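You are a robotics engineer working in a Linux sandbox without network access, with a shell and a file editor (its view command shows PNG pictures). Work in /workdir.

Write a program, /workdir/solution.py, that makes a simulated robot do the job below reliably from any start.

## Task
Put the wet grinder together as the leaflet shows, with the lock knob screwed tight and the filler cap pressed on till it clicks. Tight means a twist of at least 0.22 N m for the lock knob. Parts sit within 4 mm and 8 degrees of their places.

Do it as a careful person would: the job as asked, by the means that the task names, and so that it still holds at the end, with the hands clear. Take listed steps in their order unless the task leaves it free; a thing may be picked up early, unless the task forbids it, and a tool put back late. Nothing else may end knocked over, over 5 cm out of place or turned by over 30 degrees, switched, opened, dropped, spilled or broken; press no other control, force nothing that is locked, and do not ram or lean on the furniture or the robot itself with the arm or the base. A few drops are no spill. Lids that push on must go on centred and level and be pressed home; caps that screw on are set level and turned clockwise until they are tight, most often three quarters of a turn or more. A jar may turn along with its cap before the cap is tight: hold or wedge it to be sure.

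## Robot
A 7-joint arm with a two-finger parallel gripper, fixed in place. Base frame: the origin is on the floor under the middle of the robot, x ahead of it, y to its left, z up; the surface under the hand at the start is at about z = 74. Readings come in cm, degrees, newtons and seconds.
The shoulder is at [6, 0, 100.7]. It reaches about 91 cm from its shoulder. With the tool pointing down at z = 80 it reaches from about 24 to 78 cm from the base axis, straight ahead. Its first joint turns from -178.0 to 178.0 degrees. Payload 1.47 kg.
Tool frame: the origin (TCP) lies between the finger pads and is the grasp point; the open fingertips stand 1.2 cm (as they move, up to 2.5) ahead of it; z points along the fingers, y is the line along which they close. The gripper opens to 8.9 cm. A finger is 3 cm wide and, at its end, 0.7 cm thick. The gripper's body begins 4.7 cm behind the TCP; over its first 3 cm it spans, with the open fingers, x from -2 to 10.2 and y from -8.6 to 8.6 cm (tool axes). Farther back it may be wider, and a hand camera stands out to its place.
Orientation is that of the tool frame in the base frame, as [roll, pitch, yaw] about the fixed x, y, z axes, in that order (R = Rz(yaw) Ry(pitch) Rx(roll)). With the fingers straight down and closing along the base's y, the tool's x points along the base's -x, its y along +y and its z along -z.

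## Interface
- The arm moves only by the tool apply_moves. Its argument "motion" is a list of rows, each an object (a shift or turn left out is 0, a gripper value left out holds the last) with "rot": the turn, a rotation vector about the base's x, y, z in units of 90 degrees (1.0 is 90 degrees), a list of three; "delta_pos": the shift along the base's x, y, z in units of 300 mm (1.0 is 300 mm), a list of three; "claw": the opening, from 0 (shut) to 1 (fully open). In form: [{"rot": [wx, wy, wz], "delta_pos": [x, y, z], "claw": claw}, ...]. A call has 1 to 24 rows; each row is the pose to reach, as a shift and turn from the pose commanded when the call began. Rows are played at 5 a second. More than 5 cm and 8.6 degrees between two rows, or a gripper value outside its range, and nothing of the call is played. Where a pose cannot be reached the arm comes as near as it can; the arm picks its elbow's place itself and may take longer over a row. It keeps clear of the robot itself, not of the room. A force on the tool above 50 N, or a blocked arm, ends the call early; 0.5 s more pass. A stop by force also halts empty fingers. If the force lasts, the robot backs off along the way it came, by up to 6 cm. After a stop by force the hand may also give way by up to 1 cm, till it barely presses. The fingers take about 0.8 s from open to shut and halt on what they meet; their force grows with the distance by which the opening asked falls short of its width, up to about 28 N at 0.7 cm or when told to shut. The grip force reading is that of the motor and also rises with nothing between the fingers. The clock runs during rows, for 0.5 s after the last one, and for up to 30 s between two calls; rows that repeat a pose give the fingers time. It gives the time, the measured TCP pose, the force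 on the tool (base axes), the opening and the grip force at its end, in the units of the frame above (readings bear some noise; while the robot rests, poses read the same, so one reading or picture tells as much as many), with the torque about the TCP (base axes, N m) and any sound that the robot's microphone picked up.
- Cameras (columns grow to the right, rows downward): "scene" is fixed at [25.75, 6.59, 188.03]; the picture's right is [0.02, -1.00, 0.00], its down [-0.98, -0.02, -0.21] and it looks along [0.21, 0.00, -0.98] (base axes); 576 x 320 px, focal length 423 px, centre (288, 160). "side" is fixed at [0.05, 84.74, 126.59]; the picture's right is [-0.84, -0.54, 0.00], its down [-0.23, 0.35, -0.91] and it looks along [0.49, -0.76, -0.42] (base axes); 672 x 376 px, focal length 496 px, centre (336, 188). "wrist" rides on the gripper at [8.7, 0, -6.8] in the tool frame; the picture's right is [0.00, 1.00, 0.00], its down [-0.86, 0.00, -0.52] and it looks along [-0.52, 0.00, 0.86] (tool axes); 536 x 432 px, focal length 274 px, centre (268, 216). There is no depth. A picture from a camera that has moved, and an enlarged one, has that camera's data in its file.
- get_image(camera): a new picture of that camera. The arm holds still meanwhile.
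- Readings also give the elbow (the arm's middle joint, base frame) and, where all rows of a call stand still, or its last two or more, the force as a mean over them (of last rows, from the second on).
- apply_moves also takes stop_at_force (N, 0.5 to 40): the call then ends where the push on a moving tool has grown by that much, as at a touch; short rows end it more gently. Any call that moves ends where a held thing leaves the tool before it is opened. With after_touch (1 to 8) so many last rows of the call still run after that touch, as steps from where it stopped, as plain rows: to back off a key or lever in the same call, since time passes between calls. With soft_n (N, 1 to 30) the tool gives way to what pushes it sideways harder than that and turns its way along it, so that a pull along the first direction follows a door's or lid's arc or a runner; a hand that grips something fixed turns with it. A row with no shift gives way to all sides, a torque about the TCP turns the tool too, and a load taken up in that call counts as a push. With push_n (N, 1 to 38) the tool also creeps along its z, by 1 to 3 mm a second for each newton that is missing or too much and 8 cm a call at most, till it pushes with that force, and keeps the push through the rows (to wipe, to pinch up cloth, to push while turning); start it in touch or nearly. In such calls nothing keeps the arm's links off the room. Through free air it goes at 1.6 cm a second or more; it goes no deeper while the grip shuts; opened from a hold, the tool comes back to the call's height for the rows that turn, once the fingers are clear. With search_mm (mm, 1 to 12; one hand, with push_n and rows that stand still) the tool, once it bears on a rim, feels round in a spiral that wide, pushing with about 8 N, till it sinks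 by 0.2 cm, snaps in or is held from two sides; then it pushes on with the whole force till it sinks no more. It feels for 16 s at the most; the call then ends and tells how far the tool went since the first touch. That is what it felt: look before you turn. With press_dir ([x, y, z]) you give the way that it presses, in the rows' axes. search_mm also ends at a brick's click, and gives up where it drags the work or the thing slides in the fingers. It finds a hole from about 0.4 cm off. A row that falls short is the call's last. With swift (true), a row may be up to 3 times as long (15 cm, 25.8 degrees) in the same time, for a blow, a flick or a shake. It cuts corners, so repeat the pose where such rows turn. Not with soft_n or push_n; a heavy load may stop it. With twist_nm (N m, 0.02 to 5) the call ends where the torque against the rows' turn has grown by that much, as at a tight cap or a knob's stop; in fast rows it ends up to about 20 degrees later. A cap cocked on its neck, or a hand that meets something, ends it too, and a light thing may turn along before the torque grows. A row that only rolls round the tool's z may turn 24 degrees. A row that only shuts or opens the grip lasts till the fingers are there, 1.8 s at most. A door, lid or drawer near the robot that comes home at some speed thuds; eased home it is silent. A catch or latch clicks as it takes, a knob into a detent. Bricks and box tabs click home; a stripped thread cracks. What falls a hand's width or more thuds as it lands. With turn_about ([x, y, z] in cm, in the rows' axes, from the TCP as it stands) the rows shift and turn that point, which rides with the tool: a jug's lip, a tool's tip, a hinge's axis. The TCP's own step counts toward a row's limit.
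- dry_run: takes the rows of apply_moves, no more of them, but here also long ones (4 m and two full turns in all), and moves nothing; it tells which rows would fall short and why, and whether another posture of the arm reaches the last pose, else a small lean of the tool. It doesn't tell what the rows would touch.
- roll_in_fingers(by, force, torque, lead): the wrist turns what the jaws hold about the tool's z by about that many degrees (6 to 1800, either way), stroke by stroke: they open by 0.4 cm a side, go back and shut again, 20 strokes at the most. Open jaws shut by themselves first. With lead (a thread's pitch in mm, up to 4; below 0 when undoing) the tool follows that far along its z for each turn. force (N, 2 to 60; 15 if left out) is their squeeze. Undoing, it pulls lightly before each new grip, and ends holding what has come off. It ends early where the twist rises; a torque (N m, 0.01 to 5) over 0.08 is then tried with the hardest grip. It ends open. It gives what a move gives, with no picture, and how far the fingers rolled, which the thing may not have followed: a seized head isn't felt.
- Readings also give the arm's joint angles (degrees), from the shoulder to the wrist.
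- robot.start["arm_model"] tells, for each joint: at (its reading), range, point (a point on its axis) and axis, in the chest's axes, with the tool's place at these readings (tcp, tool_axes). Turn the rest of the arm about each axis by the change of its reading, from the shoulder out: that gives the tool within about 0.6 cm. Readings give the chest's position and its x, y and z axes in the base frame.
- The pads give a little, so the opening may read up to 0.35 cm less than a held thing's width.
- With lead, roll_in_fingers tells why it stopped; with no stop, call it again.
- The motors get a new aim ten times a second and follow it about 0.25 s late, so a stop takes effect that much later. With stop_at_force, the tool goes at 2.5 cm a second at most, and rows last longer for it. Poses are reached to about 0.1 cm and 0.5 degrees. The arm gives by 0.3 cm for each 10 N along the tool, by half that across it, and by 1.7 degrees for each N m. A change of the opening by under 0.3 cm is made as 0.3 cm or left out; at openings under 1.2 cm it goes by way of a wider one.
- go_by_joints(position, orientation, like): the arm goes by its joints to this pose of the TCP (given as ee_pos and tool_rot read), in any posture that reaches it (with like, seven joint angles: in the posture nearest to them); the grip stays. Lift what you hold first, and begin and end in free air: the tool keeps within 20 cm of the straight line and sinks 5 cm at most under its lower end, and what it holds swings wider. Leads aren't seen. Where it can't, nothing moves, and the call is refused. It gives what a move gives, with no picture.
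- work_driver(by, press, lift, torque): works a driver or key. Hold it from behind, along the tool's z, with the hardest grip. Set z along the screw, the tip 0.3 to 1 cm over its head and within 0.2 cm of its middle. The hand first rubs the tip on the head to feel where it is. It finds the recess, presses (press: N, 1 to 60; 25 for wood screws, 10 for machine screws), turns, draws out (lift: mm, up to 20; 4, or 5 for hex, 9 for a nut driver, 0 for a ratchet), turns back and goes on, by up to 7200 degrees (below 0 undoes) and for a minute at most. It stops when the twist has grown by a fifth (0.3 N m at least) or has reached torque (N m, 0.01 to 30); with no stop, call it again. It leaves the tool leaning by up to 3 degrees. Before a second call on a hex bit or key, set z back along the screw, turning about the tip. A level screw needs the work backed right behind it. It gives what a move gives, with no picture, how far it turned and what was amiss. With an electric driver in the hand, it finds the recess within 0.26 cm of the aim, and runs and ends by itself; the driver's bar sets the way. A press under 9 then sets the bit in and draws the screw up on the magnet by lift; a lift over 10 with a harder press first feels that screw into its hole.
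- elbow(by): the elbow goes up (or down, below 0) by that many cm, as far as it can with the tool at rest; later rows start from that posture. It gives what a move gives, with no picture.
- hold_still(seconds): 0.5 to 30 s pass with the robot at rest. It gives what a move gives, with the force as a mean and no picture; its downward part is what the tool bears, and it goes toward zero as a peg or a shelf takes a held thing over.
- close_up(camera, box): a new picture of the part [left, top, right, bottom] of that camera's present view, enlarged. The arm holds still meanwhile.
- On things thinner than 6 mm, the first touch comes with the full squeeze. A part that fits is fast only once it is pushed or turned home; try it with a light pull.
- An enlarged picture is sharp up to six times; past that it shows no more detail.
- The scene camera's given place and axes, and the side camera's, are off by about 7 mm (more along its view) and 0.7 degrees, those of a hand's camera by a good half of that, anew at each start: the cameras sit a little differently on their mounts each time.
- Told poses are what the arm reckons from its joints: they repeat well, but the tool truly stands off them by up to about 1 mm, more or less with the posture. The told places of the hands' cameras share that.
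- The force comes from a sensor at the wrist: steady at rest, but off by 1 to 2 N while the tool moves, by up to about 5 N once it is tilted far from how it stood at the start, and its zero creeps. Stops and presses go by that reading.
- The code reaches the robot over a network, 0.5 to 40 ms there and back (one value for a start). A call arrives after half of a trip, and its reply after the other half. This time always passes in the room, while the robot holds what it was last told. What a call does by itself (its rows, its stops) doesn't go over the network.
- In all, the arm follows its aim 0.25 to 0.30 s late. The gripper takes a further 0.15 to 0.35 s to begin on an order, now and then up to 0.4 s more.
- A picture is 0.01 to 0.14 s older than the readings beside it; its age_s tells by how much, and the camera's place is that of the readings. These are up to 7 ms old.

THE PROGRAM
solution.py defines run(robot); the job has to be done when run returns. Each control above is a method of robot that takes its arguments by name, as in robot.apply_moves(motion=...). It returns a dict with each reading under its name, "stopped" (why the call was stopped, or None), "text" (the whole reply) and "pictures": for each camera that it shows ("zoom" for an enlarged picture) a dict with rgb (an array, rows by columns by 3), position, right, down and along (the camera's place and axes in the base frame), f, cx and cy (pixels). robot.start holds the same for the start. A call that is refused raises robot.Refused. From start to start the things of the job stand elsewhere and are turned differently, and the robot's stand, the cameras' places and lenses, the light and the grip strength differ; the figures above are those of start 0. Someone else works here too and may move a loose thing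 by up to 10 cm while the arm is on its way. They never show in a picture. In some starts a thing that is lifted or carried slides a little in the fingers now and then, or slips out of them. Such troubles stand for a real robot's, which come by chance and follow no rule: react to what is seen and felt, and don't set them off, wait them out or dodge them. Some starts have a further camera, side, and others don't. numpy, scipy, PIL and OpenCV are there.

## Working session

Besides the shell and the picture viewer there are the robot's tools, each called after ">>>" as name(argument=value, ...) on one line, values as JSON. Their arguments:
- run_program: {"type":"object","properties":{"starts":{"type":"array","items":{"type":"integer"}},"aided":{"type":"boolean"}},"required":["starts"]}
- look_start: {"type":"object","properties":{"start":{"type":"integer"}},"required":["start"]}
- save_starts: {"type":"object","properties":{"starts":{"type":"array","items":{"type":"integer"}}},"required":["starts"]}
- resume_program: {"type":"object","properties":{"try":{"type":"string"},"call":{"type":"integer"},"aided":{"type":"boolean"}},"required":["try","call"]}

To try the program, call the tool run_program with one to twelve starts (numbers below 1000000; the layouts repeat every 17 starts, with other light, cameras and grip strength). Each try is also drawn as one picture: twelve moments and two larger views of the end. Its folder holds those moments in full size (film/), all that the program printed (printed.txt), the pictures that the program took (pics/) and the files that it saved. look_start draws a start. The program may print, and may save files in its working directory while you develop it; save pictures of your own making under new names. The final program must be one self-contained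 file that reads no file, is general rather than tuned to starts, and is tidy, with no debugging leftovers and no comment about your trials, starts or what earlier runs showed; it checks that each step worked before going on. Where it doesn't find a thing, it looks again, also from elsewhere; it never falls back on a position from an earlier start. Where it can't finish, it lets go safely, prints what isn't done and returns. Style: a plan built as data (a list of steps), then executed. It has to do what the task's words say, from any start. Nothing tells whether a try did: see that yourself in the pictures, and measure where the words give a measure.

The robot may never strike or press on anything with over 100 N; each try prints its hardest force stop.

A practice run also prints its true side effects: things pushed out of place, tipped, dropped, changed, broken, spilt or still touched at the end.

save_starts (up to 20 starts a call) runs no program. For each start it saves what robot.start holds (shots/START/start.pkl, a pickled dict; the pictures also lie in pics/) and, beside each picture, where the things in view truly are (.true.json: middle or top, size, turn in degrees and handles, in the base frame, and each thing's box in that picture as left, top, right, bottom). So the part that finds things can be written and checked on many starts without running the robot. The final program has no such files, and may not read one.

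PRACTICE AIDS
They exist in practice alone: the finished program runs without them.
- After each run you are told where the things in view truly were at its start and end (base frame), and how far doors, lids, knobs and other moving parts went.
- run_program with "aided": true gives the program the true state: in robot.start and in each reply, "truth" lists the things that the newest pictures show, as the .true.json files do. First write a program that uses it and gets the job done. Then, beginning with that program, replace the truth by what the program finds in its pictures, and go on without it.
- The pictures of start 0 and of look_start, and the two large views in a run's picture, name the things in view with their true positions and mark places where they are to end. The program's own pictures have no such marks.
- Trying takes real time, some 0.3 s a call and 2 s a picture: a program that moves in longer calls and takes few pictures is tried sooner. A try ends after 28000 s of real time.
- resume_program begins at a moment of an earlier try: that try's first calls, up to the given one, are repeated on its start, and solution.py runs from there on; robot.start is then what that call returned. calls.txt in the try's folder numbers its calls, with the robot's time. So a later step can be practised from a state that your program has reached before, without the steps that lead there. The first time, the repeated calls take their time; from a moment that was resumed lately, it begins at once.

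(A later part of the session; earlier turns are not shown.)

```bash
cd /workdir/dev; cat src/a_geo.py src/b_shapes.py
```

```text
"""Put the wet grinder together as its leaflet shows.

Every part is found with the wrist camera by fitting its outline, picked with a grip that is
checked against a height map of the table, lowered onto its seat under a force guard and
looked at again once it is released.  Lengths are in cm, angles in degrees; a pose is a 4x4 matrix.
"""
from contextlib import suppress
from copy import copy
from dataclasses import dataclass
from itertools import product
from typing import Callable, Optional

import cv2
import numpy as np
from numpy.linalg import inv, norm
from scipy.spatial.transform import Rotation

TABLE = 74.0
SHOULDER = np.array([6.0, 0.0, 100.7])
LEAST_STRETCH, FULL_STRETCH = 14.0, 63.5
FULL_OPENING = 8.89
UP = np.array([0.0, 0.0, 1.0])


class Trouble(Exception):
    """Something did not work out; the step may be tried again."""


# ---------------------------------------------------------------- poses

def rigid(place, rotation):
    pose = np.eye(4)
    pose[:3, :3], pose[:3, 3] = rotation.as_matrix(), place
    return pose


def frame(place=(0, 0, 0), yaw=0.0, pitch=0.0, roll=0.0):
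    return rigid(place, Rotation.from_euler('xyz', [roll, pitch, yaw], degrees=True))


def nudge(change):
    """The pose given by a shift and a rotation vector."""
    return rigid(change[:3], Rotation.from_rotvec(np.radians(change[3:6])))


def turn_between(start, goal):
    return np.degrees(Rotation.from_matrix(goal[:3, :3] @ start[:3, :3].T).as_rotvec())


def mapped(pose, points):
    return np.asarray(points, float) @ pose[:3, :3].T + pose[:3, 3]


def shifted(pose, shift):
    return frame(shift) @ pose


def lifted(pose, height):
    return shifted(pose, height * UP)


def swung(pose, pivot, turn):
    """The pose after a rotation (as a vector) about a point."""
    return nudge([*pivot, *turn]) @ shifted(pose, -np.asarray(pivot))


def wrap(angle):
    return (angle + 180.0) % 360.0 - 180.0


def direction(angle):
    return np.array([np.cos(np.radians(angle)), np.sin(np.radians(angle)), 0.0])


def angle_of(vector):
    return np.degrees(np.arctan2(vector[1], vector[0]))


def yaw_of(pose):
    return wrap(angle_of(pose[:, 1]) - 90.0)


def bearing(place):
    return angle_of(place - SHOULDER)


def distance(pose, other):
    return norm(pose[:3, 3] - other[:3, 3])


def apart(pose, other):
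    """The distance as seen from above."""
    return norm(pose[:2, 3] - other[:2, 3])


def hand(place, heading, pitch=0.0):
    """A tool pose with the fingers down.  The camera looks toward heading; pitch lowers it."""
    return frame(place, heading, 180.0 - pitch)


def fingertip(opening):
    """How far the fingertips stand ahead of the TCP."""
    return np.sqrt(5.5 ** 2 - (opening / 2 - 0.9) ** 2) - 3.0


# ---------------------------------------------------------------- shapes
# An outline is an array of points with their tangents, as seen from an eye in the thing's frame.

def arc(radius, z, count=36, span=(0, 360), lobes=0.0):
    a = np.radians(span[0] + (span[1] - span[0]) * (np.arange(count) + 0.5) / count)
    outward, along = np.c_[np.cos(a), np.sin(a), 0 * a], np.c_[-np.sin(a), np.cos(a), 0 * a]
    r = (radius + lobes * np.cos(6 * a))[:, None]
    return np.c_[r * outward + z * UP, r * along - 6 * lobes * np.sin(6 * a)[:, None] * outward]


def stroke(start, end, count=5, inset=0.15):
    start, run = np.array(start, float), np.subtract(end, start)
    share = np.linspace(inset, 1 - inset, count)[:, None]
    return np.c_[start + share * run, np.tile(run, (count, 1))]


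def rectangle(half_x, half_y, z, middle=(0, 0), count=5, inset=0.18):
    corners = [(middle[0] + i * half_x, middle[1] + j * half_y, z)
               for i, j in ((1, 1), (-1, 1), (-1, -1), (1, -1))]
    return np.vstack([stroke(corners[k - 1], corners[k], count, inset) for k in range(4)])


def near_side(radius, eye, share=1.0):
    """The span of angles of an upright cylinder that an eye sees."""
    half = share * np.degrees(np.arccos(min(1.0, radius / max(norm(eye[:2]), 1e-6))))
    return angle_of(eye) - half, angle_of(eye) + half


def flanks(radius, top, bottom, eye, count=3, foot=0):
    """The sides of an upright cylinder, and the near arc of its foot, where the eye sees them."""
    if norm(eye[:2]) < radius + 0.15 * abs(eye[2]):
        return np.zeros((0, 6))
    span = near_side(radius, eye)
    sides = [stroke(radius * direction(a) + top * UP, radius * direction(a) + bottom * UP, count)
             for a in span]
    return np.vstack(sides + [arc(radius, bottom, foot, span)] if foot else sides)


def ring_outline(eye):
    return np.vstack([arc(2.66, 0), arc(1.11, 0, 18), flanks(2.67, 0, -1.2, eye, 2, 10)])


def drum_outline(eye):
    return np.vstack([arc(1.327, 0, 24), arc(0.908, 0, 24), arc(10.1, 2.4, 24)])


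def washer_outline(eye):
    return np.vstack([arc(1.373, 0), arc(0.889, 0, 24)])


def holder_outline(eye):
    pegs = [rectangle(0.387, 0.387, -1.347, (x, 0), 2, 0.3) for x in (-3.6, 3.6)]
    prongs = [rectangle(0.2, 0.244, -1.9, (x, y), 1, 0.5) for x in (-1.094, 1.094) for y in (-3.25, 3.25)]
    return np.vstack([rectangle(1.636, 1.636, 0, count=7), arc(0.642, 0, 10), *pegs, *prongs])


def barrel(radius, low, high, eye, count):
    """The silhouette of an upright cylinder, and the whole rim of an end that is well in view."""
    left, right = near_side(radius, eye)
    edges = [stroke(radius * direction(a) + low * UP, radius * direction(a) + high * UP, int(2.5 * (high - low)) + 1)
             for a in (left, right)]
    for end, beyond in ((low, low - eye[2]), (high, eye[2] - high)):
        if beyond > 0:
            edges.append(arc(radius - 0.06, end, count, (right, left + 360)))
        if not 0 < beyond < 0.3 * norm(eye[:2]):
            edges.append(arc(radius - 0.07, end, count, near_side(radius, eye, 0.85)))
    return edges


def stone_outline(eye):
    """The axle lies along x, with the button toward -x."""
    eye = eye[[1, 2, 0]]
    edges = barrel(3.8, -2.0, 2.0, eye, 16)
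    if eye[2] < 0.38 * norm(eye[:2]) - 3.3:
        edges += barrel(0.9, -3.55, -3.0, eye, 8)
    return np.vstack(edges)[:, [2, 0, 1, 5, 3, 4]]


def flat_stone_outline(eye):
    """A stone that lies with its button up; the origin is the middle of the upper face."""
    return np.vstack([arc(3.74, 0), arc(0.87, 1.53, 14), flanks(3.8, -0.2, -3.95, eye, 3, 10)])


def wiper_outline(eye):
    """The origin is the top of the sleeve; the blade lies along x."""
    edges = [stroke((0.8, y, -0.1), (5.6, y, -0.1), 8) for y in (-0.233, 0.233)]
    edges += [rectangle(0.74, 0.74, 0, count=4), rectangle(0.469, 0.469, 0, count=3),
              stroke((5.58, -0.15, -0.1), (5.58, 0.15, -0.1), 6)]
    if eye[0] < -4:
        edges += [stroke((-0.74, y, -2.6), (-0.74, y, -4.3), 4, 0.08) for y in (-0.74, 0.74)]
        edges += [stroke((-0.74, -0.74, -4.3), (-0.74, 0.74, -4.3), 10)]
    if eye[0] > 7:
        edges += [stroke((5.58, y, -0.1), (5.58, y, -6.6), 5) for y in (-0.233, 0.233)]
        edges += [stroke((5.58, -0.15, z), (5.58, 0.15, z), 4) for z in (-0.1, -6.6)]
    return np.vstack(edges)


def plate_outline(eye):
    return np.vstack([arc(2.841, -1.189), arc(1.141, 0, 24), arc(0.449, 0, 18)])


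def spring_outline(eye):
    """From above, both sides of the top turn; from the side, only the silhouette, as all turns look alike."""
    def wire(turn, side):
        across = np.cross(turn[:, 3:], eye - turn[:, :3])
        return np.c_[turn[:, :3] + side * 0.14 * across / norm(across, axis=1, keepdims=True), turn[:, 3:]]
    sides, (left, right) = flanks(0.86, -0.3, -1.6, eye, 5), near_side(0.86, eye)
    if not len(sides):
        return np.vstack([wire(arc(0.72, -0.24, 24), side) for side in (1, -1)])
    return np.vstack([sides, wire(arc(0.72, -0.24, 14, (right, left + 360)), 1),
                      wire(arc(0.72, -1.6, 12, (left, right)), 1)])


def knob_outline(eye):
    return np.vstack([arc(1.9, -0.17, 42, lobes=0.075), arc(1.71, 0, 36, lobes=0.065),
                      flanks(1.9, -0.3, -2.2, eye, 2, 10)])


def lid_outline(eye):
    return np.vstack([arc(2.5, 0), arc(2.187, 0), arc(10.6, -7.0, 24)])


def cap_outline(eye):
    return np.vstack([arc(2.8, -0.1, 48), flanks(2.81, -0.2, -1.4, eye, 2, 14)])


def tray_outline(eye):
    return rectangle(20.92, 9.92, 1.2, count=14, inset=0.1)


def grinder_outline(eye):
    """The origin is on the table under the spindle; the motor lies toward x."""
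    sides = [stroke((-9.5, y, z), (19, y, z), 16, 0) for y in (-11.03, 11.03) for z in [6.7 if eye[1] / y < 1 else 1]]
    return np.vstack([*sides, stroke((-10.9, -11, 6.7), (-10.9, 11, 6.7), 12), arc(0.85, 17, 10),
                      stroke((20.2, -8, 13), (20.2, 8, 13), 10), stroke((12.3, -8, 7.4), (12.3, 8, 7.4), 12)])


def stud_outline(eye):
    """The origin is the tip of the spindle."""
    return np.vstack([arc(0.3, 0, 24), flanks(0.4, -0.3, -2.5, eye, 5)])


def post(radius, top, bottom=None, count=24):
    ends = (top,) if bottom is None else (top, bottom)
    return np.vstack([arc(radius, z, count)[:, :3] for z in ends])


def block(xs, ys, zs, spacing=1.0):
    """Points on the faces of a box."""
    axes = [np.linspace(a, b, int(abs(b - a) / spacing) + 2) for a, b in (xs, ys, zs)]
    points = np.stack(np.meshgrid(*axes), -1).reshape(-1, 3)
    return points[((points == points.min(0)) | (points == points.max(0))).any(1)]


def wall(inner, outer, top, bottom, count=36):
    rims = np.stack([arc(r, z, count)[:, :3] for r in (inner, outer) for z in (top, bottom)], 1)
    return [np.vstack([rims[k - 1], rims[k]]) for k in range(count)]


def hue_between(low, high, least_saturation):
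    return lambda hue, saturation, value: ((hue - low) % 360 < (high - low) % 360) & (saturation > least_saturation)


def neutral(low, high, most_saturation=0.42):
    """Greys, with the value given relative to the picture's median."""
    return lambda hue, saturation, value: (saturation < most_saturation) & (value > low) & (value < high)


@dataclass(frozen=True)
class Grip:
    """The fingertips reach depth below the origin, which lies offset toward the camera on the pads."""
    depth: float
    pitch: float = 0.0
    offset: float = 0.0
    heading: float = 0.0
    roll: float = 0.0


@dataclass(frozen=True, eq=False)
class Kind:
    outline: Callable
    colour: Callable
    face: np.ndarray            # points that show the colour
    solids: list                # convex point sets that enclose it
    height: float               # of the origin above what it stands on
    size: float                 # the radius of a close picture
    period: float = 0.0         # it looks the same after this turn; 0 if it is round
    width: float = 0.0          # between the fingers
    gap: float = 1.2            # the fingers open by this much more
    grips: tuple = ()
    step: float = 0.2           # of the grid on which it is sought
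    twins: tuple = ()           # poses, in its own frame, that are easily mistaken for it
    perch: float = 0.0          # it stands this much lower when it is off its peg
    tilt: float = 0.0           # it may lie askew by about this much
    clutter: float = 0.0        # things on it hide patches of its colour of this radius
    least: float = 0.2          # the merit below which a match is taken for chance
    swings: bool = False        # its weight hangs beside the grip
    slide: tuple = (1.8, 0.6)   # how far it may slide down and sideways in the fingers
    berth: float = 2.0          # the clearance with which it is carried

    @property
    def slack(self):
        """How far off its pose may be where it stands."""
        return 0.5, 0.5, 0.3, self.tilt, self.tilt, 4

    def tool(self, grip):
        """The pose of the tool in the part's frame."""
        tips = frame(roll=grip.roll) @ hand(-grip.depth * UP, grip.heading, grip.pitch)
        return tips @ frame((-grip.offset, 0, -fingertip(self.width)))

    def alike(self):
        """The turns that leave it looking the same."""
        return [frame(yaw=a) for a in np.arange(0, 360, self.period or 6)]


def leaning(depth, low_corner):
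    """Upright and leaning grips whose lowest finger corner stays above the depth low_corner."""
    grips = [Grip(depth)]
    for pitch in (-10, -20, -30, 15):
        dip = 0.75 * np.sin(np.radians(abs(pitch)))
        grips.append(Grip(min(depth, low_corner - dip), pitch, 0.8 * np.sign(pitch)))
    return tuple(grips)


RED, ORANGE, TEAL = hue_between(335, 14, 0.35), hue_between(8, 35, 0.62), hue_between(150, 205, 0.3)
DARK, GREY, PALE = neutral(0.0, 1.0), neutral(0.25, 1.8, 0.35), neutral(0.85, 9.0)

RING = Kind(ring_outline, DARK, post(1.9, 0, count=8), [post(2.7, 0, -1.2)], 1.2, 3.6, width=5.3, gap=0.7,
            grips=(Grip(0.8, 39, 1.15),))
DRUM = Kind(drum_outline, PALE, post(1.12, 0, count=8),
            [post(1.1, 0), post(9.8, -6.5), *wall(10.0, 10.25, 2.4, -8.4), *(post(r, -8.4) for r in (2, 4.5, 7))],
            8.4, 2.6, width=2.7, gap=1.5, grips=(Grip(4.14, -27, -0.08),), step=0.25, least=0.38, slide=(3.6, 0.6))
WASHER = Kind(washer_outline, PALE, post(1.13, 0, count=8), [post(1.38, 0, -0.5)], 1.3, 2.3, width=2.77,
              grips=leaning(0.6, 0.9) + (Grip(0.38), Grip(0.34, -6, -1.0), Grip(0.3, -14, -1.1)), perch=0.8, least=0.3)
HOLDER = Kind(holder_outline, PALE, post(1.15, 0, count=8),
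              [block((-1.64, 1.64), (-1.64, 1.64), (0, -5.9)), post(1.92, -0.9),
               block((-4, 4), (-0.45, 0.45), (-1.35, -5.9)), block((-1.35, 1.35), (-3.5, 3.5), (-1.9, -5.9))],
              5.9, 4.8, 180, width=3.84, gap=0.9, grips=(Grip(1.6),))
STONE = Kind(stone_outline, GREY, np.vstack([arc(3.8, end, 6, (30, 150)) for end in (-1.6, 0, 1.6)])[:, [2, 0, 1]],
             [post(3.8, 2.1, -2.2)[:, [2, 0, 1]], post(0.9, -2.2, -3.55, 8)[:, [2, 0, 1]]], 3.85, 5.4, 360,
             width=7.58, gap=0.6, step=0.3, twins=(frame(yaw=180),), least=0.14, swings=True,
             grips=tuple(Grip(*way, roll) for way in ((0.8, 0, -0.8, 0), (0.6, 0, 0.8, 180)) for roll in (-6, 6)))
FLAT_STONE = Kind(flat_stone_outline, GREY, post(2.5, 0, count=8), [post(3.8, 0, -4.3), post(0.9, 1.55)], 4.9, 5.4,
                  width=7.58, grips=leaning(2.5, 2.9) + (Grip(1.4),), step=0.3, perch=0.6, tilt=6.0, least=0.25,
                  swings=True)
WIPER = Kind(wiper_outline, ORANGE, post(0.62, 0, count=8),
             [block((-0.74, 0.74), (-0.74, 0.74), (0, -4.3)), block((0.7, 5.6), (-0.25, 0.25), (0, -6.6))],
             6.6, 6.0, 360, width=1.48, gap=1.1, step=0.15, swings=True, slide=(2.4, 1.3), berth=5.0,
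             twins=tuple(frame(yaw=a) for a in (90, 180, 270)),
             grips=(Grip(2.3, -10, 0.6), Grip(2.3, 0, 0.6), Grip(2.0, -15, 0.4),
                    Grip(2.3, 0, -0.6, 180), Grip(2.0, -15, -0.6, 180)))
PLATE = Kind(plate_outline, PALE, post(2.0, -1.19, count=8), [post(1.15, 0), post(2.85, -1.19, -1.7)], 1.7, 3.8,
             width=2.33, grips=leaning(0.95, 1.0))
SPRING = Kind(spring_outline, neutral(0.5, 9.0), post(0.75, -0.1, count=8), [post(0.9, 0, -1.8)], 1.8, 2.2,
              width=1.8, gap=0.9, grips=leaning(1.3, 1.55) + (Grip(0.75),), step=0.12)
KNOB = Kind(knob_outline, DARK, post(1.0, 0, count=8), [post(1.98, 0, -2.3)], 2.3, 3.0, 60, width=3.8, gap=1.4,
            grips=leaning(1.3, 1.9))
LID = Kind(lid_outline, neutral(0.9, 9.0, 0.5), post(2.35, 0, count=8),
           [post(2.5, 0), post(5.5, -1.5), post(8.0, -2.5), post(10.75, -4.0, -7.8, 48)], 7.8, 3.8, width=5.04,
           grips=leaning(1.1, 1.35), step=0.25, least=0.25)
CAP = Kind(cap_outline, RED, post(1.8, 0, count=8), [post(2.82, 0, -1.4)], 1.4, 3.8, width=5.62,
           grips=leaning(1.0, 1.22))
TRAY = Kind(tray_outline, TEAL, post(7.0, 0.4, count=12),
            [block((-21, 21), (y, y * 0.94), (0, 1.3), 50) for y in (-10, 10)]
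            + [block((x, x * 0.97), (-10, 10), (0, 1.3), 50) for x in (-21, 21)], 0.0, 24.0, 180, step=0.8,
            clutter=2.0)
GRINDER = Kind(grinder_outline, RED, block((-8, 18), (-8, 8), (7.4, 7.4), 9),
               [block((-11.2, 21), (-11.2, 11.2), (0, 7.4), 50), block((12, 20.8), (-8.8, 8.8), (0, 15), 50),
                post(0.85, 18.3), post(0.4, 23.3)], 0.0, 24.0, 360, step=0.8, twins=(frame((9.8, 0, 0), 180),))
STUD = Kind(stud_outline, PALE, post(0.12, 0, count=4), [], 23.3, 2.0, step=0.06)

TRAY_FLOOR = block((-21, 21), (-10, 10), (0, 0.4), 50)
WIPER_POST = block((-0.8, 0.8), (-0.8, 0.8), (0, 5.4))
# The leaflet leans behind the tray; the hand keeps out of this wedge, given in the tray's frame.
LEAFLET = [block((21 + z / 1.9, 48), (-34, 24), (0, z + 2), 99) for z in range(0, 28, 2)]
```

```bash
cd /workdir/dev; cat src/c_vision.py src/d_arm.py
```

```text
# ---------------------------------------------------------------- seeing

def camera_of(picture):
    axes = np.array([picture['right'], picture['down'], picture['along']], float).T
    return rigid(picture['position'], Rotation.from_matrix(axes))


def evened(rgb):
    """A picture with less light and shade, so that its colours count for more."""
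    value = cv2.GaussianBlur(rgb, (0, 0), 1.0).max(2, keepdims=True)
    return 255 * rgb / np.sqrt((value + 15) * np.median(value))


def vivid(rgb):
    """A picture with most of its grey taken out, so that only coloured things make strong edges."""
    return 1.3 * (rgb - 0.9 * rgb.min(2, keepdims=True))


class View:
    """A picture with the pose of its camera and, for the wrist camera, of the fingers."""

    def __init__(self, picture, camera, tool=None, opening=0.0):
        self.rgb = picture['rgb'].astype(np.float32)
        self.smooth = cv2.GaussianBlur(self.rgb, (0, 0), 1.0)
        self.size = np.array(self.rgb.shape[1::-1])
        self.focal, self.middle = picture['f'], np.array([picture['cx'], picture['cy']]) - 0.5
        self.camera, self.tool, self.opening = camera, tool, opening

    def toned(self, tone):
        view = copy(self)
        view.rgb = tone(self.rgb).astype(np.float32)
        view.smooth = cv2.GaussianBlur(view.rgb, (0, 0), 1.0)
        return view

    def project(self, points, camera=None):
        local = mapped(inv(self.camera if camera is None else camera), points)
        return self.middle + self.focal * local[..., :2] / np.maximum(local[..., 2:], 0.1)

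    def scale(self, point):
        """Pixels per cm at a point."""
        return self.focal / max(mapped(inv(self.camera), point)[2], 1.0)

    def inside(self, pixels):
        return ((pixels > 3) & (pixels < self.size - 4)).all(-1)

    def shows(self, points):
        """Which points lie in the picture and are not behind a finger."""
        shown = self.inside(self.project(points))
        if self.tool is not None:
            eye, points = (mapped(inv(self.tool), p) for p in (self.camera[:3, 3], points))
            for x in (1.55, 0.5, -0.5, -1.55):
                share = (eye[0] - x) / np.maximum(eye[0] - points[:, 0], 1e-6)
                crossing = eye + share[:, None] * (points - eye)
                beside, behind = abs(crossing[:, 1]) - self.opening / 2, fingertip(self.opening) - crossing[:, 2]
                shown &= ~((share < 1) & (behind > 0) & (beside > 0.08) & (beside < np.maximum(1.4, behind - 1.5)))
        return shown

    def outline(self, kind, pose):
        return kind.outline(mapped(inv(pose), self.camera[:3, 3]))

    def trace(self, points, tangents):
        """Pixels of points on an outline, and the unit normals there."""
        pixels = self.project(points)
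        along = self.project(points + 1e-3 * tangents) - pixels
        along /= norm(along, axis=-1, keepdims=True) + 1e-12
        return pixels, along[..., ::-1] * (-1, 1)

    def sample(self, image, pixels):
        column, row = np.moveaxis(np.clip(np.rint(pixels), 0, self.size - 1).astype(int), -1, 0)
        return image[row, column] * self.inside(pixels)

    def mask(self, colour, spread):
        hue, saturation, value = cv2.split(cv2.cvtColor(self.smooth / 255, cv2.COLOR_RGB2HSV))
        mask = colour(hue, saturation, value / np.median(value)).astype(np.uint8)
        return cv2.dilate(mask, np.ones((2 * int(spread + 0.5) + 1,) * 2, np.uint8))

    def edge_field(self, blur):
        """Each pixel's edge normal at twice its angle, as a complex number that nears 1 at strong edges."""
        image = cv2.GaussianBlur(self.rgb, (0, 0), blur)
        slope = cv2.Sobel(image, cv2.CV_32F, 1, 0) + 1j * cv2.Sobel(image, cv2.CV_32F, 0, 1)
        field = (slope ** 2).sum(2) * (blur * 2.5 / 8) ** 2
        contrast = np.sqrt(abs(field)) + 1e-6
        return field / contrast / (contrast + 25.0)

    def match(self, kind, pose, reach):
        """The outline's points in view, the edges found near them, their normals, and which were found."""
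        outline = self.outline(kind, pose)
        outline = outline[self.shows(mapped(pose, outline[:, :3]))]
        pixels, normals = self.trace(mapped(pose, outline[:, :3]), outline[:, 3:] @ pose[:3, :3].T)
        if not len(pixels):
            return outline[:, :3], pixels, normals, np.zeros(0, bool)
        span = max(reach * self.scale(pose[:3, 3]), 1.5)
        offsets = np.arange(-span - 1.5, span + 1.6, 0.5)
        probes = pixels[:, None] + offsets[:, None] * normals[:, None]
        along = (normals[:, ::-1] * (1, -1))[:, None]
        profile = np.mean([cv2.remap(self.smooth, (probes + k * along).astype(np.float32), None, cv2.INTER_LINEAR,
                                     borderMode=cv2.BORDER_REPLICATE) for k in (-3, -1.5, 0, 1.5, 3)], 0)
        slope = norm(profile[:, 2:] - profile[:, :-2], axis=2)
        before, here, after, offsets = slope[:, :-2], slope[:, 1:-1], slope[:, 2:], offsets[2:-2]
        merit = ((here >= after) & (here > before)) * here * np.exp(-(offsets / span) ** 2)
        best = np.arange(len(merit)), merit.argmax(1)
        offset = offsets[best[1]] + 0.25 * (before - after)[best] / np.minimum((before - 2 * here + after)[best], -1e-6)
        return outline[:, :3], pixels + offset[:, None] * normals, normals, merit[best] > 2.0


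def search(view, kind, turns, places, step, coloured=False, count=1):
    """The (score, pose) pairs, among these turns and places, where the kind's outline best meets edges."""
    def colour_share(turn, places):
        if not coloured:
            return np.ones(len(places))
        return view.sample(mask, view.project(places[:, None] + mapped(turn, kind.face))).mean(1)

    places = places[view.shows(places)]
    if not len(places):
        return []
    middle = np.median(places, 0)
    blur, spread = view.scale(middle) * (0.5 * step + np.array([0, kind.clutter]))
    field, mask = view.edge_field(max(blur, 0.7)), coloured and view.mask(kind.colour, spread)
    places = places[colour_share(turns[0], places) > 0.55]
    scores, found = np.zeros((len(turns), len(places))), []
    tiles = np.rint((places - middle)[:, :2] / max(8.0, kind.size)) @ (1, 1000)
    for tile, (row, turn) in product(np.unique(tiles), enumerate(turns)):
        near = places[tiles == tile]
        outline = view.outline(kind, shifted(turn, near.mean(0)))
        pixels, normals = view.trace(near[:, None] + mapped(turn, outline[:, :3]), mapped(turn, outline[:, 3:]))
        agreement = (view.sample(field, pixels) * (normals[..., 0] - 1j * normals[..., 1]) ** 2).real.sum(1)
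        shown = np.maximum(view.inside(pixels).sum(1), 0.7 * len(outline))
        scores[row, tiles == tile] = agreement / shown * colour_share(turn, near) ** 2
    while len(found) < count and scores.max(initial=0) > 0:
        turn, place = np.unravel_index(scores.argmax(), scores.shape)
        found.append((scores[turn, place], shifted(turns[turn], places[place])))
        scores[:, norm(places - places[place], axis=1) < 0.6 * kind.size] = 0
    return found


def fit(views, kind, pose, slack, reach=0.2, mount_slack=(0,) * 6, seeds=None):
    """Move the pose, and the camera's mount if allowed, till the outline lies on the edges in all views.

    The slacks tell how far each of three shifts and three turns is expected to be off; seeds tell where
    each view alone shows the thing.  Gives the pose, the share of the outline that met an edge in the
    worst view, and the change of the mount.
    """
    slack = np.r_[slack, mount_slack].astype(float)
    basis, change = np.diag(slack)[slack > 0], np.zeros((slack > 0).sum())

    def state(change):
        return pose @ nudge((change @ basis)[:6]), nudge((change @ basis)[6:])

    def misses(change):
        thing, mount = state(change)
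        return [((view.project(mapped(thing, points), view.camera @ mount) - edges) * normals).sum(1)
                / view.scale(thing[:3, 3]) for view, (points, edges, normals, _) in zip(views, matches)]

    for span in (reach, 0.6 * reach, max(0.35 * reach, 0.05), max(0.2 * reach, 0.04)):
        thing, mount = state(change)
        seeds = seeds or [view.camera @ inv(view.camera @ mount) @ thing for view in views]
        matches, seeds = [view.match(kind, seed, span) for view, seed in zip(views, seeds)], None
        found = np.concatenate([match[3] for match in matches])
        for _ in range(3):
            miss = np.concatenate(misses(change))
            slope = np.array([np.concatenate(misses(change + 1e-3 * e)) - miss for e in np.eye(len(change))]) / 1e-3
            weight = found / (1 + (3 * miss / span) ** 2) / 0.05 ** 2
            change -= np.linalg.solve(slope * weight @ slope.T + np.eye(len(change)), slope @ (weight * miss) + change)
    thing, mount = state(change)
    shares = [((abs(miss) < max(0.035, 1 / view.scale(thing[:3, 3]))) & match[3]).sum() / max(len(miss), 20)
              for view, match, miss in zip(views, matches, misses(change))]
    return thing, min(shares), mount


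def likeness(view, kind, pose, coloured=False):
    """How well a view's edges run along the outline of a thing at this pose, from 0 to 1."""
    place = pose[:3, 3]
    found = search(view, kind, [shifted(pose, -place)], place[None], 0.05, coloured)
    return found[0][0] if found else 0.0


def grid(middle, span, step):
    """A level square of points."""
    ticks = np.arange(-int(span / step), int(span / step) + 1) * step
    return middle + np.stack(np.meshgrid(ticks, ticks, 0), -1).reshape(-1, 3)


def refind(view, kind, pose, span, slack, yaw_span=0.0):
    """Look for a thing close to where it is expected; gives its pose and the quality of the fit."""
    step = max(span / 12, 0.06)
    turn = shifted(pose, -pose[:3, 3])
    turns = [frame(yaw=a) @ turn for a in (np.arange(-yaw_span, yaw_span + 1, 3.0) if kind.period else [0])]
    for _, start in search(view, kind, turns, grid(pose[:3, 3], span, step), step):
        return fit([view], kind, start, slack, 1.5 * step + 0.05)[:2]
    return pose, 0.0


# ---------------------------------------------------------------- room for the hand

class HeightMap:
    """The height of whatever stands on the table, with every solid widened by a margin."""
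    CORNER, CELL, CELLS = np.array([-25.0, -100.0]), 0.1, (2000, 1350)

    def __init__(self, solids, margin, table):
        self.heights = np.full(self.CELLS, table, np.float32)
        for solid in sorted(solids, key=lambda points: points[:, 2].max()):
            hull, top = cv2.convexHull(self.cells(solid)), float(solid[:, 2].max())
            cv2.fillConvexPoly(self.heights, hull, top)
            cv2.polylines(self.heights, [hull], True, top, max(1, round(2 * margin / self.CELL)))

    def cells(self, points):
        cells = np.rint((points[..., :2] - self.CORNER) / self.CELL)
        return np.clip(cells, 0, np.array(self.CELLS[::-1]) - 1).astype(np.int32)

    def under(self, points):
        cells = self.cells(points)
        return self.heights[cells[..., 1], cells[..., 0]]

    def gap(self, pose, points):
        points = mapped(pose, points)
        return (points[:, 2] - self.under(points)).min()


def finger_points(opening, spacing):
    y, tip = opening / 2, fingertip(opening)
    link = [block((-0.9, 0.9), (y + 1.2 + s, y + 1.9 + s), (tip - 3.7 - 1.15 * s,) * 2, spacing)
            for s in np.arange(0, 2.9, 0.4)]
    finger = np.vstack([block((-1.55, 1.55), (y, y + 0.7), (tip, tip - 1.15), spacing),
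                        block((-1.55, 1.55), (y, y + 1.35), (tip - 1.15, tip - 4.3), spacing), *link])
    return np.vstack([finger, finger * (1, -1, 1)])


HAND_POINTS = np.vstack([
    block((-2.0, 2.8), (-5, 5), (-4.7, -8), 0.8), block((-3.0, 3.3), (-5, 5), (-8.3, -15), 1.0),
    block((-5.7, -3.3), (-1.7, 1.7), (-8.3, -12.3), 0.8), block((-6, 6), (-6, 6), (-17, -29), 2.0),
    mapped(frame((9.3, 0, -8.6), pitch=-31), block(*[(-1.3, 1.3)] * 3, 0.8)),
    mapped(frame((5.8, 0, -11.0), pitch=-30), block((-2.8, 2.8), (-0.6, 0.6), (-0.5, 0.5), 0.8))])


def wrist_turn(pose):
    """Roughly the angle of the last joint at a tool pose."""
    return wrap(180.0 + bearing(pose[:3, 3]) - yaw_of(pose))


def stretch(pose):
    """How far the wrist is from the shoulder at a tool pose: in all, and outward."""
    place, along = pose[:3, 3], pose[:3, 2]
    outward = direction(bearing(place - 24.7 * along))
    across = outward - (outward @ along) * along
    wrist = place - 24.7 * along - 7.6 * across / norm(across) - SHOULDER
    return norm(wrist), wrist @ outward


def reachable(pose, spare=0.0):
    in_all, outward = stretch(pose)
    return in_all < FULL_STRETCH + spare and outward > LEAST_STRETCH - 4 * spare


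def comfortable(pose):
    return reachable(pose) and abs(wrist_turn(pose)) < (150 if pose[2, 2] < -0.97 else 135)


def blend(start, goal, wound=None):
    """A straight move as a function of its share, and its turn, the way round that the last joint allows."""
    wound = wrist_turn(start) if wound is None else wound
    first, last = yaw_of(start), yaw_of(goal)
    needed = wound - wrist_turn(goal) + wrap(bearing(goal[:3, 3]) - bearing(start[:3, 3]))
    spin = needed + wrap(last - first - needed)
    lean = turn_between(frame(yaw=-first) @ start, frame(yaw=-last) @ goal)

    def at(share):
        pose = frame(yaw=first + share * spin) @ nudge([0, 0, 0, *share * lean]) @ frame(yaw=-first) @ start
        pose[:3, 3] = start[:3, 3] + share * (goal[:3, 3] - start[:3, 3])
        return pose
    return at, abs(spin) + norm(lean)


# ---------------------------------------------------------------- the arm

class Arm:
    def __init__(self, robot):
        self.robot, self.state, self.sounds = robot, robot.start, ''
        self.wrist = robot.start['pictures']['wrist']
        self.lens = inv(self.tool) @ camera_of(self.wrist)      # the camera in the tool's frame
        self.aim = self.tool                                    # the pose last commanded
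        self.holding = None                                     # the width of what the fingers hold
        self.wary = False                                       # things may not be where they are thought to be

    @property
    def tool(self):
        roll, pitch, yaw = self.state['tool_rot']
        return frame(self.state['ee_pos'], yaw, pitch, roll)

    @property
    def opening(self):
        return self.state['width']

    def call(self, control, aim=None, **arguments):
        """Work one of the robot's controls, which is to end at aim; tells whether it was stopped early."""
        try:
            self.state = getattr(self.robot, control)(**arguments)
        except self.robot.Refused as refusal:
            raise Trouble(f'{control} was refused: {refusal}')
        stopped = self.state['stopped'] or ''
        self.aim = self.tool if aim is None or stopped or 'out of reach' in self.state['text'] else aim
        self.sounds += self.state['text'].partition('heard')[2].partition('\n')[0]
        if self.holding and ('left the tool' in stopped or self.opening < 0.8 * self.holding):
            self.holding = None
            raise Trouble('it slipped out of the fingers')
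        return bool(stopped)

    def play(self, poses, **options):
        rows = [{'delta_pos': ((pose[:3, 3] - self.aim[:3, 3]) / 30).tolist(),
                 'rot': (turn_between(self.aim, pose) / 90).tolist()} for pose in poses]
        return self.call('apply_moves', poses[-1], motion=rows, **options)

    def move(self, goal, speed=3.5):
        """Go straight through free air to a pose, by at most speed cm a row, starting and ending softly."""
        at, turn = blend(self.aim, goal, self.state['joint angles'][6])
        rows = int(1.5 * max(distance(self.aim, goal) / speed, turn / 8.0, 1.5)) + 1
        if rows > 23:
            self.move(at(0.5), speed)
            return self.move(goal, speed)
        path = [at(s * s * (3 - 2 * s)) for s in np.arange(rows + 1) / rows]
        if self.play(path[1:] + [goal], **({'stop_at_force': 12} if self.wary else {})):
            raise Trouble(f'the arm was stopped: {self.state["stopped"]}')
        missed = distance(self.tool, goal)
        if missed > 1.0 or norm(self.state['force'][:2]) > 11:
            nearest = np.argmin([distance(pose, self.aim) + norm(turn_between(pose, self.aim)) for pose in path])
            self.play(path[nearest::-1])
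            self.aim = self.tool
            raise Trouble('the arm fell short of its aim or touched something')
        if missed > 0.2 or norm(turn_between(self.tool, goal)) > 0.8:
            self.aim = self.tool

    def unwind(self, goal):
        """Go to a pose in free air with the elbow up and the wrist untwisted."""
        self.call('go_by_joints', position=goal[:3, 3].tolist(),
                  orientation=Rotation.from_matrix(goal[:3, :3]).as_euler('xyz', degrees=True).tolist(),
                  like=[float(bearing(goal[:3, 3])), 0, 0, 100, 0, 85, float(wrist_turn(goal))])
        if distance(self.tool, goal) > 1.2:
            raise Trouble('the arm fell short of its aim')

    def creep(self, goal, step=0.25, force=None):
        """Go straight to a pose in even steps; tells whether the force guard stopped it."""
        back = (self.aim - goal)[:3, 3]
        rows = int(norm(back) / step) + 1
        poses = [shifted(goal, back * (1 - k / rows)) for k in range(1, rows + 1)]
        guard = {'stop_at_force': force} if force else {}
        return any(self.play(poses[first:first + 24], **guard) for first in range(0, rows, 24))

    def settle(self, goal):
        """Come down onto a pose from just above it, taking out the sideways error on the way."""
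        self.creep(lifted(goal, 0.35), 0.3)
        self.aim = shifted(self.aim, (self.tool - self.aim)[:3, 3] * (1, 1, 0))
        self.creep(goal, 0.2)

    def feel(self, force):
        """Push down, feeling round for the way in."""
        self.call('apply_moves', motion=[{}] * 2, push_n=force, search_mm=3, press_dir=[0, 0, -1])

    def roll(self, angle, step, sink=0.0, **options):
        """Turn about the upright, clockwise below 0; tells whether the turn was stopped."""
        rows, place = int(abs(angle) / step) + 1, self.aim[:3, 3]
        return self.call('apply_moves', lifted(swung(self.aim, place, angle * UP), -sink), **options, motion=[
            {'rot': [0, 0, angle / 90 * k / rows], 'delta_pos': [0, 0, -sink / 30 * k / rows]}
            for k in range(1, rows + 1)])

    def grip(self, opening):
        self.holding = None
        self.call('apply_moves', self.aim, motion=[{'claw': float(np.clip(opening / FULL_OPENING, 0, 1))}] * 2)

    def look(self, point=None, radius=0.0):
        """A wrist picture: the whole view, or enlarged round a point."""
        if point is None:
            picture = self.robot.get_image(camera='wrist')['pictures']['wrist']
        else:
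            size = np.array(self.wrist['rgb'].shape[1::-1])
            local = mapped(inv(self.tool @ self.lens), point)
            scale = self.wrist['f'] / max(local[2], 1.0)
            half = size / 2 * np.clip(2 * radius * scale / size[1], 1 / 6, 1)
            middle = np.clip((self.wrist['cx'], self.wrist['cy']) + scale * local[:2], half, size - half)
            box = np.clip([middle - half, middle + half], 0, size).ravel().tolist()
            picture = self.robot.close_up(camera='wrist', box=box)['pictures']['zoom']
        return View(picture, self.tool @ self.lens, self.tool, self.opening)
```

```bash
cd /workdir/dev; cat src/e_bench.py
```

```text
# ---------------------------------------------------------------- the bench: what stands where

@dataclass(eq=False)
class Thing:
    name: str
    kind: Kind
    pose: Optional[np.ndarray] = None       # where it was last seen
    seated: bool = False
    disturbed: bool = False                 # it no longer lies as it was laid out

    @property
    def place(self):
        return self.pose[:3, 3]

    @property
    def guises(self):
        """The kinds as which it is sought: a stone that has gone astray may have toppled."""
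        return STONES if self.kind in STONES and self.pose is not None else (self.kind,)


LARGE, STONES = (TRAY, GRINDER, DRUM, LID), (STONE, FLAT_STONE)
FOOT = SHOULDER * (1, 1, 0) + TABLE * UP

# Turn of the hand, pitch, and where the spindle's tip then stands in the camera's frame.
CALIBRATION_VIEWS = [(0, 0, (0, 0, 16)), (60, -30, (-8, 0, 14)), (120, 0, (0, 0, 16)), (0, -25, (0, -8, 22)),
                     (-60, -30, (8, 0, 14)), (-120, 0, (0, 2.5, 15)), (0, 20, (0, -7, 14)), (0, 0, (0, -6, 13))]


def at_ease(angle):
    """A tool pose high above everything, toward a bearing."""
    return hand(SHOULDER + 35 * direction(angle) + 17 * UP, angle + 180, -15)


def wide_lookouts(angle):
    """Places from which to look for a large thing: each a point, a height, a radius and a heading."""
    return [(FOOT + far * direction(angle + a), 48, 45, None)
            for far, a in ((50, 5), (55, 25), (45, -20), (45, 50), (60, 0), (65, 35), (50, -50), (55, 75))]


class Bench:
    def __init__(self, robot, parts):
        self.robot, self.arm, self.table = robot, Arm(robot), TABLE
        self.tray, self.grinder, self.parts = Thing('tray', TRAY), Thing('grinder', GRINDER), parts
        self.spindle = Thing('spindle', STUD)
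        self.clearing = Thing('clearing', FLAT_STONE)       # a spot of open table
        self.posts, self.mistaken, self.vacated = [], [], None
        self.load, self.held = None, None       # the part in the fingers and its pose in the tool's frame

    # Moving about.

    def heights(self, margin, without=None):
        solids = [mapped(thing.pose, solid) for thing in self.known(self.load, without) for solid in thing.kind.solids]
        solids += [mapped(post, WIPER_POST) for post in self.posts if not without or apart(post, without.pose) > 1]
        if self.tray.pose is not None:
            solids += [mapped(self.tray.pose, solid) for solid in (TRAY_FLOOR, *LEAFLET)]
        return HeightMap(solids, margin, self.table)

    def level(self, kind, places):
        """How high the origin of a loose thing is when it stands at these places."""
        if kind in (TRAY, GRINDER) or self.spindle.pose is None:
            return kind.height + self.table
        solids = [mapped(self.tray.pose, TRAY_FLOOR), *(mapped(self.grinder.pose, s) for s in GRINDER.solids[:2])]
        solids += [mapped(drum.pose, DRUM.solids[1]) for drum in self.parts if drum.kind is DRUM and drum.seated]
        return kind.height + HeightMap(solids, 0, self.table).under(places)

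    def bulk(self):
        """Points on the hand and on what it holds, in the tool's frame."""
        points = [HAND_POINTS, finger_points(self.arm.opening, 1.0)]
        return np.vstack(points + [mapped(self.held, solid) for solid in (self.load.kind.solids if self.load else [])])

    def route(self, goal):
        """The poses by which to go up, across and down to a goal: the lowest way clear of everything."""
        start, bulk = self.arm.tool, self.bulk()
        spare = 0.8 if reachable(start, 0.8) else 4.0

        def ascent(pose, level):
            """The poses by which to rise from a pose to a level, drawing in where the arm is too short."""
            top = lifted(pose, max(0.0, level - pose[2, 3]))
            straight = drawn_in = top
            while stretch(straight)[0] > FULL_STRETCH and straight[2, 3] > pose[2, 3] + 0.5:
                straight = lifted(straight, -0.5)
            for _ in range(40):
                if stretch(drawn_in)[0] < FULL_STRETCH:
                    break
                drawn_in = shifted(drawn_in, -direction(bearing(top[:3, 3])))
            return [straight, drawn_in]

        def free(first, last):
            at, turn = blend(first, last)
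            if apart(first, last) < 0.01 and turn < 0.1:
                return True
            shares = np.linspace(0, 1, int(max(distance(first, last), turn / 4)) + 2)
            return all(reachable(pose, spare) and room.gap(pose, bulk) > margin for pose in map(at, shares))

        for margin in np.array([1, 0.5, 0.2]) * (self.load.kind if self.load else Kind).berth:
            room = self.heights(margin)
            for level in np.arange(min(start[2, 3], goal[2, 3]), 126.0, 1.5):
                route = [start, *ascent(start, level), *ascent(goal, level)[::-1], goal]
                if all(free(*leg) for leg in zip(route, route[1:])):
                    return [last for first, last in zip(route, route[1:]) if not np.allclose(first, last, atol=1e-3)]
        raise Trouble('there is no clear way for the hand')

    def travel(self, goal, speed=3.5):
        for pose in self.route(goal):
            self.arm.move(pose, speed)

    def sighting(self, point, tool, sight):
        """The tool pose, turned like this one, from which a point stands at sight in the camera's frame."""
        return shifted(tool, point - mapped(tool @ self.arm.lens, sight))

    def look_down(self, point, height, facing=None):
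        """Bring the camera over a point, if possible with the picture's top or bottom toward facing."""
        room, bulk, options = self.heights(2.0), self.bulk(), []
        easy = bearing(point) + 180
        headings = [(abs(turn) / 40, easy + turn) for turn in range(-120, 121, 30)]
        headings += [] if facing is None else [(-6, facing), (-6, facing + 180)]
        for (cost, heading), pitch, rise, back in product(headings, (-18, -28), (0, 4, 8, 14), (0, 5, 10, 20)):
            eye = point + (height + rise) * UP - back * direction(bearing(point))
            cost += rise + 1.5 * back + (pitch if height > 40 else -pitch) / 10
            options.append((cost, self.sighting(eye, hand(eye, heading, pitch), 0 * UP)))
        for _, tool in sorted(options, key=lambda option: option[0]):
            if comfortable(tool) and room.gap(tool, bulk) > 2.0:
                return self.travel(tool)
        raise Trouble('there is no place to look from')

    # Finding things.

    def candidates(self, view, kind, around, span, known=()):
        """The likeliest (merit, pose) pairs for a thing of this kind in a view."""
        places, found, large = grid(around, span, kind.step), [], kind in LARGE
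        places[:, 2] = self.level(kind, places)
        view = view.toned(evened) if kind is GRINDER else view
        for other in known:
            if not large and other.kind not in LARGE:
                places = places[norm((places - other.place)[:, :2], axis=1) > 1.8]
        turns = [frame(yaw=a) for a in np.arange(0, kind.period or 1, 4 if large else 8)]
        for _, pose in search(view, kind, turns, places, kind.step, True, 4 if large else 6):
            for start in [pose, *(pose @ twin for twin in kind.twins)]:
                if large:
                    fitted, merit, _ = fit([view], kind, start, (1, 1, 1, 0, 0, 5 * bool(kind.period)), 2 * kind.step)
                else:
                    fitted, merit = refind(view, kind, start, 5 * kind.step, kind.slack, 9)
                    merit *= 1.0 if (abs(inv(self.tray.pose) @ fitted)[:2, 3] < (21, 10)).all() else 0.75
                merit *= likeness(view, kind, fitted, coloured=kind is STONE)
                found.append((merit, lifted(fitted, (pose - fitted)[2, 3])))
        return found

    def known(self, *without):
        return [thing for thing in (self.tray, self.grinder, *self.parts)
                if thing.pose is not None and thing not in without]

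    def vacant(self, kind, pose, others):
        """Whether a thing of this kind could stand at a pose, given where the others are."""
        if any(other is kind and distance(pose, wrong) < 1.8 for other, wrong in self.mistaken):
            return False
        if kind in (DRUM, LID):
            return all(apart(pose, other.pose) > (18 if other.kind in (DRUM, LID) else 10)
                       for other in others if other.kind in LARGE and not other.seated)
        return kind in LARGE or all(distance(pose, other.pose) > 1.8 for other in others if other.kind not in LARGE)

    def identify(self, view, things, around, span):
        """Give each of these things the best free match that the view has; gives those that got none."""
        offers = [(merit, pose, kind) for kind in dict.fromkeys(kind for thing in things for kind in thing.guises)
                  for merit, pose in self.candidates(view, kind, around, span, self.known(*things))
                  if merit > kind.least]
        missing = list(things)
        for _, pose, kind in sorted(offers, key=lambda offer: (offer[2] in (DRUM, LID, SPRING), -offer[0])):
            thing = next((thing for thing in missing if kind in thing.guises), None)
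            if thing and self.vacant(kind, pose, self.known(*missing)):
                thing.disturbed |= thing.pose is not None and (kind is FLAT_STONE or apart(pose, thing.pose) > 1.5)
                thing.kind, thing.pose = kind, pose
                missing.remove(thing)
        return missing

    def find(self, things, lookouts):
        """Look down from one place after another till all these things are found."""
        for point, height, radius, facing in lookouts:
            with suppress(Trouble):
                self.look_down(point, height, facing)
            things = self.identify(self.arm.look(point, radius), things, point, 1.3 * radius)
            if not things:
                return
        raise Trouble('not found: ' + ', '.join(thing.name for thing in things))

    def find_tray(self, lookouts):
        """The tray's x is made to point away from the robot, toward the leaflet."""
        self.find([self.tray], lookouts)
        if self.tray.pose[:3, 0] @ direction(bearing(self.tray.place)) < 0:
            self.tray.pose = self.tray.pose @ frame(yaw=180)

    def survey(self):
        """Take up an easy posture, find everything, and learn how the camera sits on the hand."""
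        picture = self.robot.get_image(camera='scene')['pictures']['scene']
        view = View(picture, camera_of(picture))
        shown = [offer for kind in (GRINDER, TRAY) for offer in sorted(
            self.candidates(view, kind, FOOT, 75), key=lambda offer: -offer[0])[:1] if offer[0] > 0.1]
        angle = bearing(shown[0][1][:3, 3]) if shown else 0.0
        self.arm.unwind(at_ease(angle))
        self.find([self.grinder], wide_lookouts(angle))
        angle = bearing(self.grinder.place)
        self.find_tray(wide_lookouts(angle - 20))
        self.find([part for part in self.parts if part.kind in LARGE], wide_lookouts(angle))
        self.calibrate()
        self.find_tray([(self.tray.place, 46, 36, yaw_of(self.tray.pose) + 90)] + wide_lookouts(angle - 20))
        self.find([part for part in self.parts if part.kind not in LARGE], self.lookouts())
        self.posts = [lifted(part.pose, self.table - part.place[2]) for part in self.parts if part.kind is WIPER]
        self.vacated = next(lifted(part.pose, self.table - part.place[2]) for part in self.parts if part.kind is DRUM)

    def choose_clearing(self, part):
        """Of the table that the drum has left free, the spot farthest from everything but this part."""
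        spots = [shifted(self.vacated, 4 * direction(angle)) for angle in range(0, 360, 45)]
        self.clearing.pose = max(spots, key=lambda spot: min(apart(spot, other.pose) for other in self.known(part)))

    def lookouts(self):
        """Places from which to look for a small part: over the tray, then round about it."""
        across, tray = yaw_of(self.tray.pose) + 90, self.tray.pose
        return ([(self.tray.place, 35, 23, across)]
                + [(mapped(tray, (x, 0, 0)), 28, 14, facing) for facing in (across, None) for x in (-12, 11)]
                + [(mapped(tray, (x, y, 0)), 27, 20, None) for x, y in product((0, -16, 13), (-14, 14))])

    def calibrate(self):
        """Look at the spindle's tip from all sides: that tells its place and the camera's mount."""
        arm = self.arm
        for aside in (0, 8, -8):
            with suppress(Trouble):
                self.find([self.grinder], [(mapped(self.grinder.pose, (3, aside, 0)), 45, 30, None)])
            tip, views, seeds = self.grinder.pose @ frame(STUD.height * UP), [], []
            for turn, pitch, sight in CALIBRATION_VIEWS:
                tool = hand(0 * UP, bearing(tip[:3, 3]) + 180 + turn, pitch)
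                tools = [self.sighting(tip[:3, 3], tool, np.multiply(sight, near)) for near in (1, 0.92, 0.84)]
                for tool in list(filter(comfortable, tools))[:1]:
                    with suppress(Trouble):
                        self.travel(tool)
                    view = arm.look(tip[:3, 3], STUD.size)
                    seed, quality = refind(view, STUD, tip, 1.2, (0.3, 0.3, 0.1, 0, 0, 0))
                    if quality > 0.6:
                        views, seeds = views + [view], seeds + [seed]
                        tip = np.mean(seeds, 0)
            if len(views) >= 5:
                tip, quality, mount = fit(views, STUD, tip, (1, 1, 1, 0, 0, 0), 0.15, (0.4,) * 3 + (0.5,) * 3, seeds)
                if quality > 0.4:
                    arm.lens, self.table = arm.lens @ mount, tip[2, 3] - STUD.height
                    self.spindle.pose, self.grinder.pose = tip, tip @ frame(-STUD.height * UP)
                    return
        raise Trouble('the spindle could not be measured')

    def track(self, view, around):
        """Notice loose parts that are no longer where they were; gives those not found again."""
        astray = []
        for part in self.parts:
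            if not part.seated and part.pose is not None and view.shows(part.place[None])[0]:
                pose, quality = refind(view, part.kind, part.pose, 0.5, part.kind.slack)
                if quality * likeness(view, part.kind, pose) < 0.12:
                    astray.append(part)
        return self.identify(view, astray, around, 22) if astray else []

    def in_drum(self, pose):
        return any(part.kind is DRUM and part.seated and apart(pose, part.pose) < 10 for part in self.parts)

    def grounded(self, kind, pose):
        """The pose, kept at a height that the surface under it allows."""
        level = self.level(kind, pose[:3, 3])
        if kind.perch and self.in_drum(pose):
            return lifted(pose, level - kind.perch - pose[2, 3])
        return lifted(pose, np.clip(pose[2, 3], level - kind.perch - 0.15, level + 0.15) - pose[2, 3])

    def locate(self, part):
        """Measure a loose part from straight above; gives the close picture of it."""
        self.mistaken = []
        for _ in range(6):
            above = part.place
            elsewhere = wide_lookouts(bearing(self.grinder.place)) if part.kind in LARGE else self.lookouts()
            with suppress(Trouble):
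                self.look_down(above, 19)
            if part in self.track(self.arm.look(), above):
                self.find([part], [(above, 36, 28, None)] + elsewhere)
            if norm(part.place - above) > 2.5:
                continue
            view, kind = self.arm.look(part.place, part.kind.size), part.kind
            starts = [part.pose, *(part.pose @ twin for twin in kind.twins)]
            for span in (0.8, 2.0):
                pose, quality = max((refind(view, kind, start, span, kind.slack, 6) for start in starts),
                                    key=lambda found: found[1] * likeness(view, kind, found[0]))
                if quality > 0.55:
                    part.pose = self.grounded(kind, pose)
                    return view
            self.mistaken.append((kind, part.pose))
            self.find([part], elsewhere)
        raise Trouble('it could not be measured')
```

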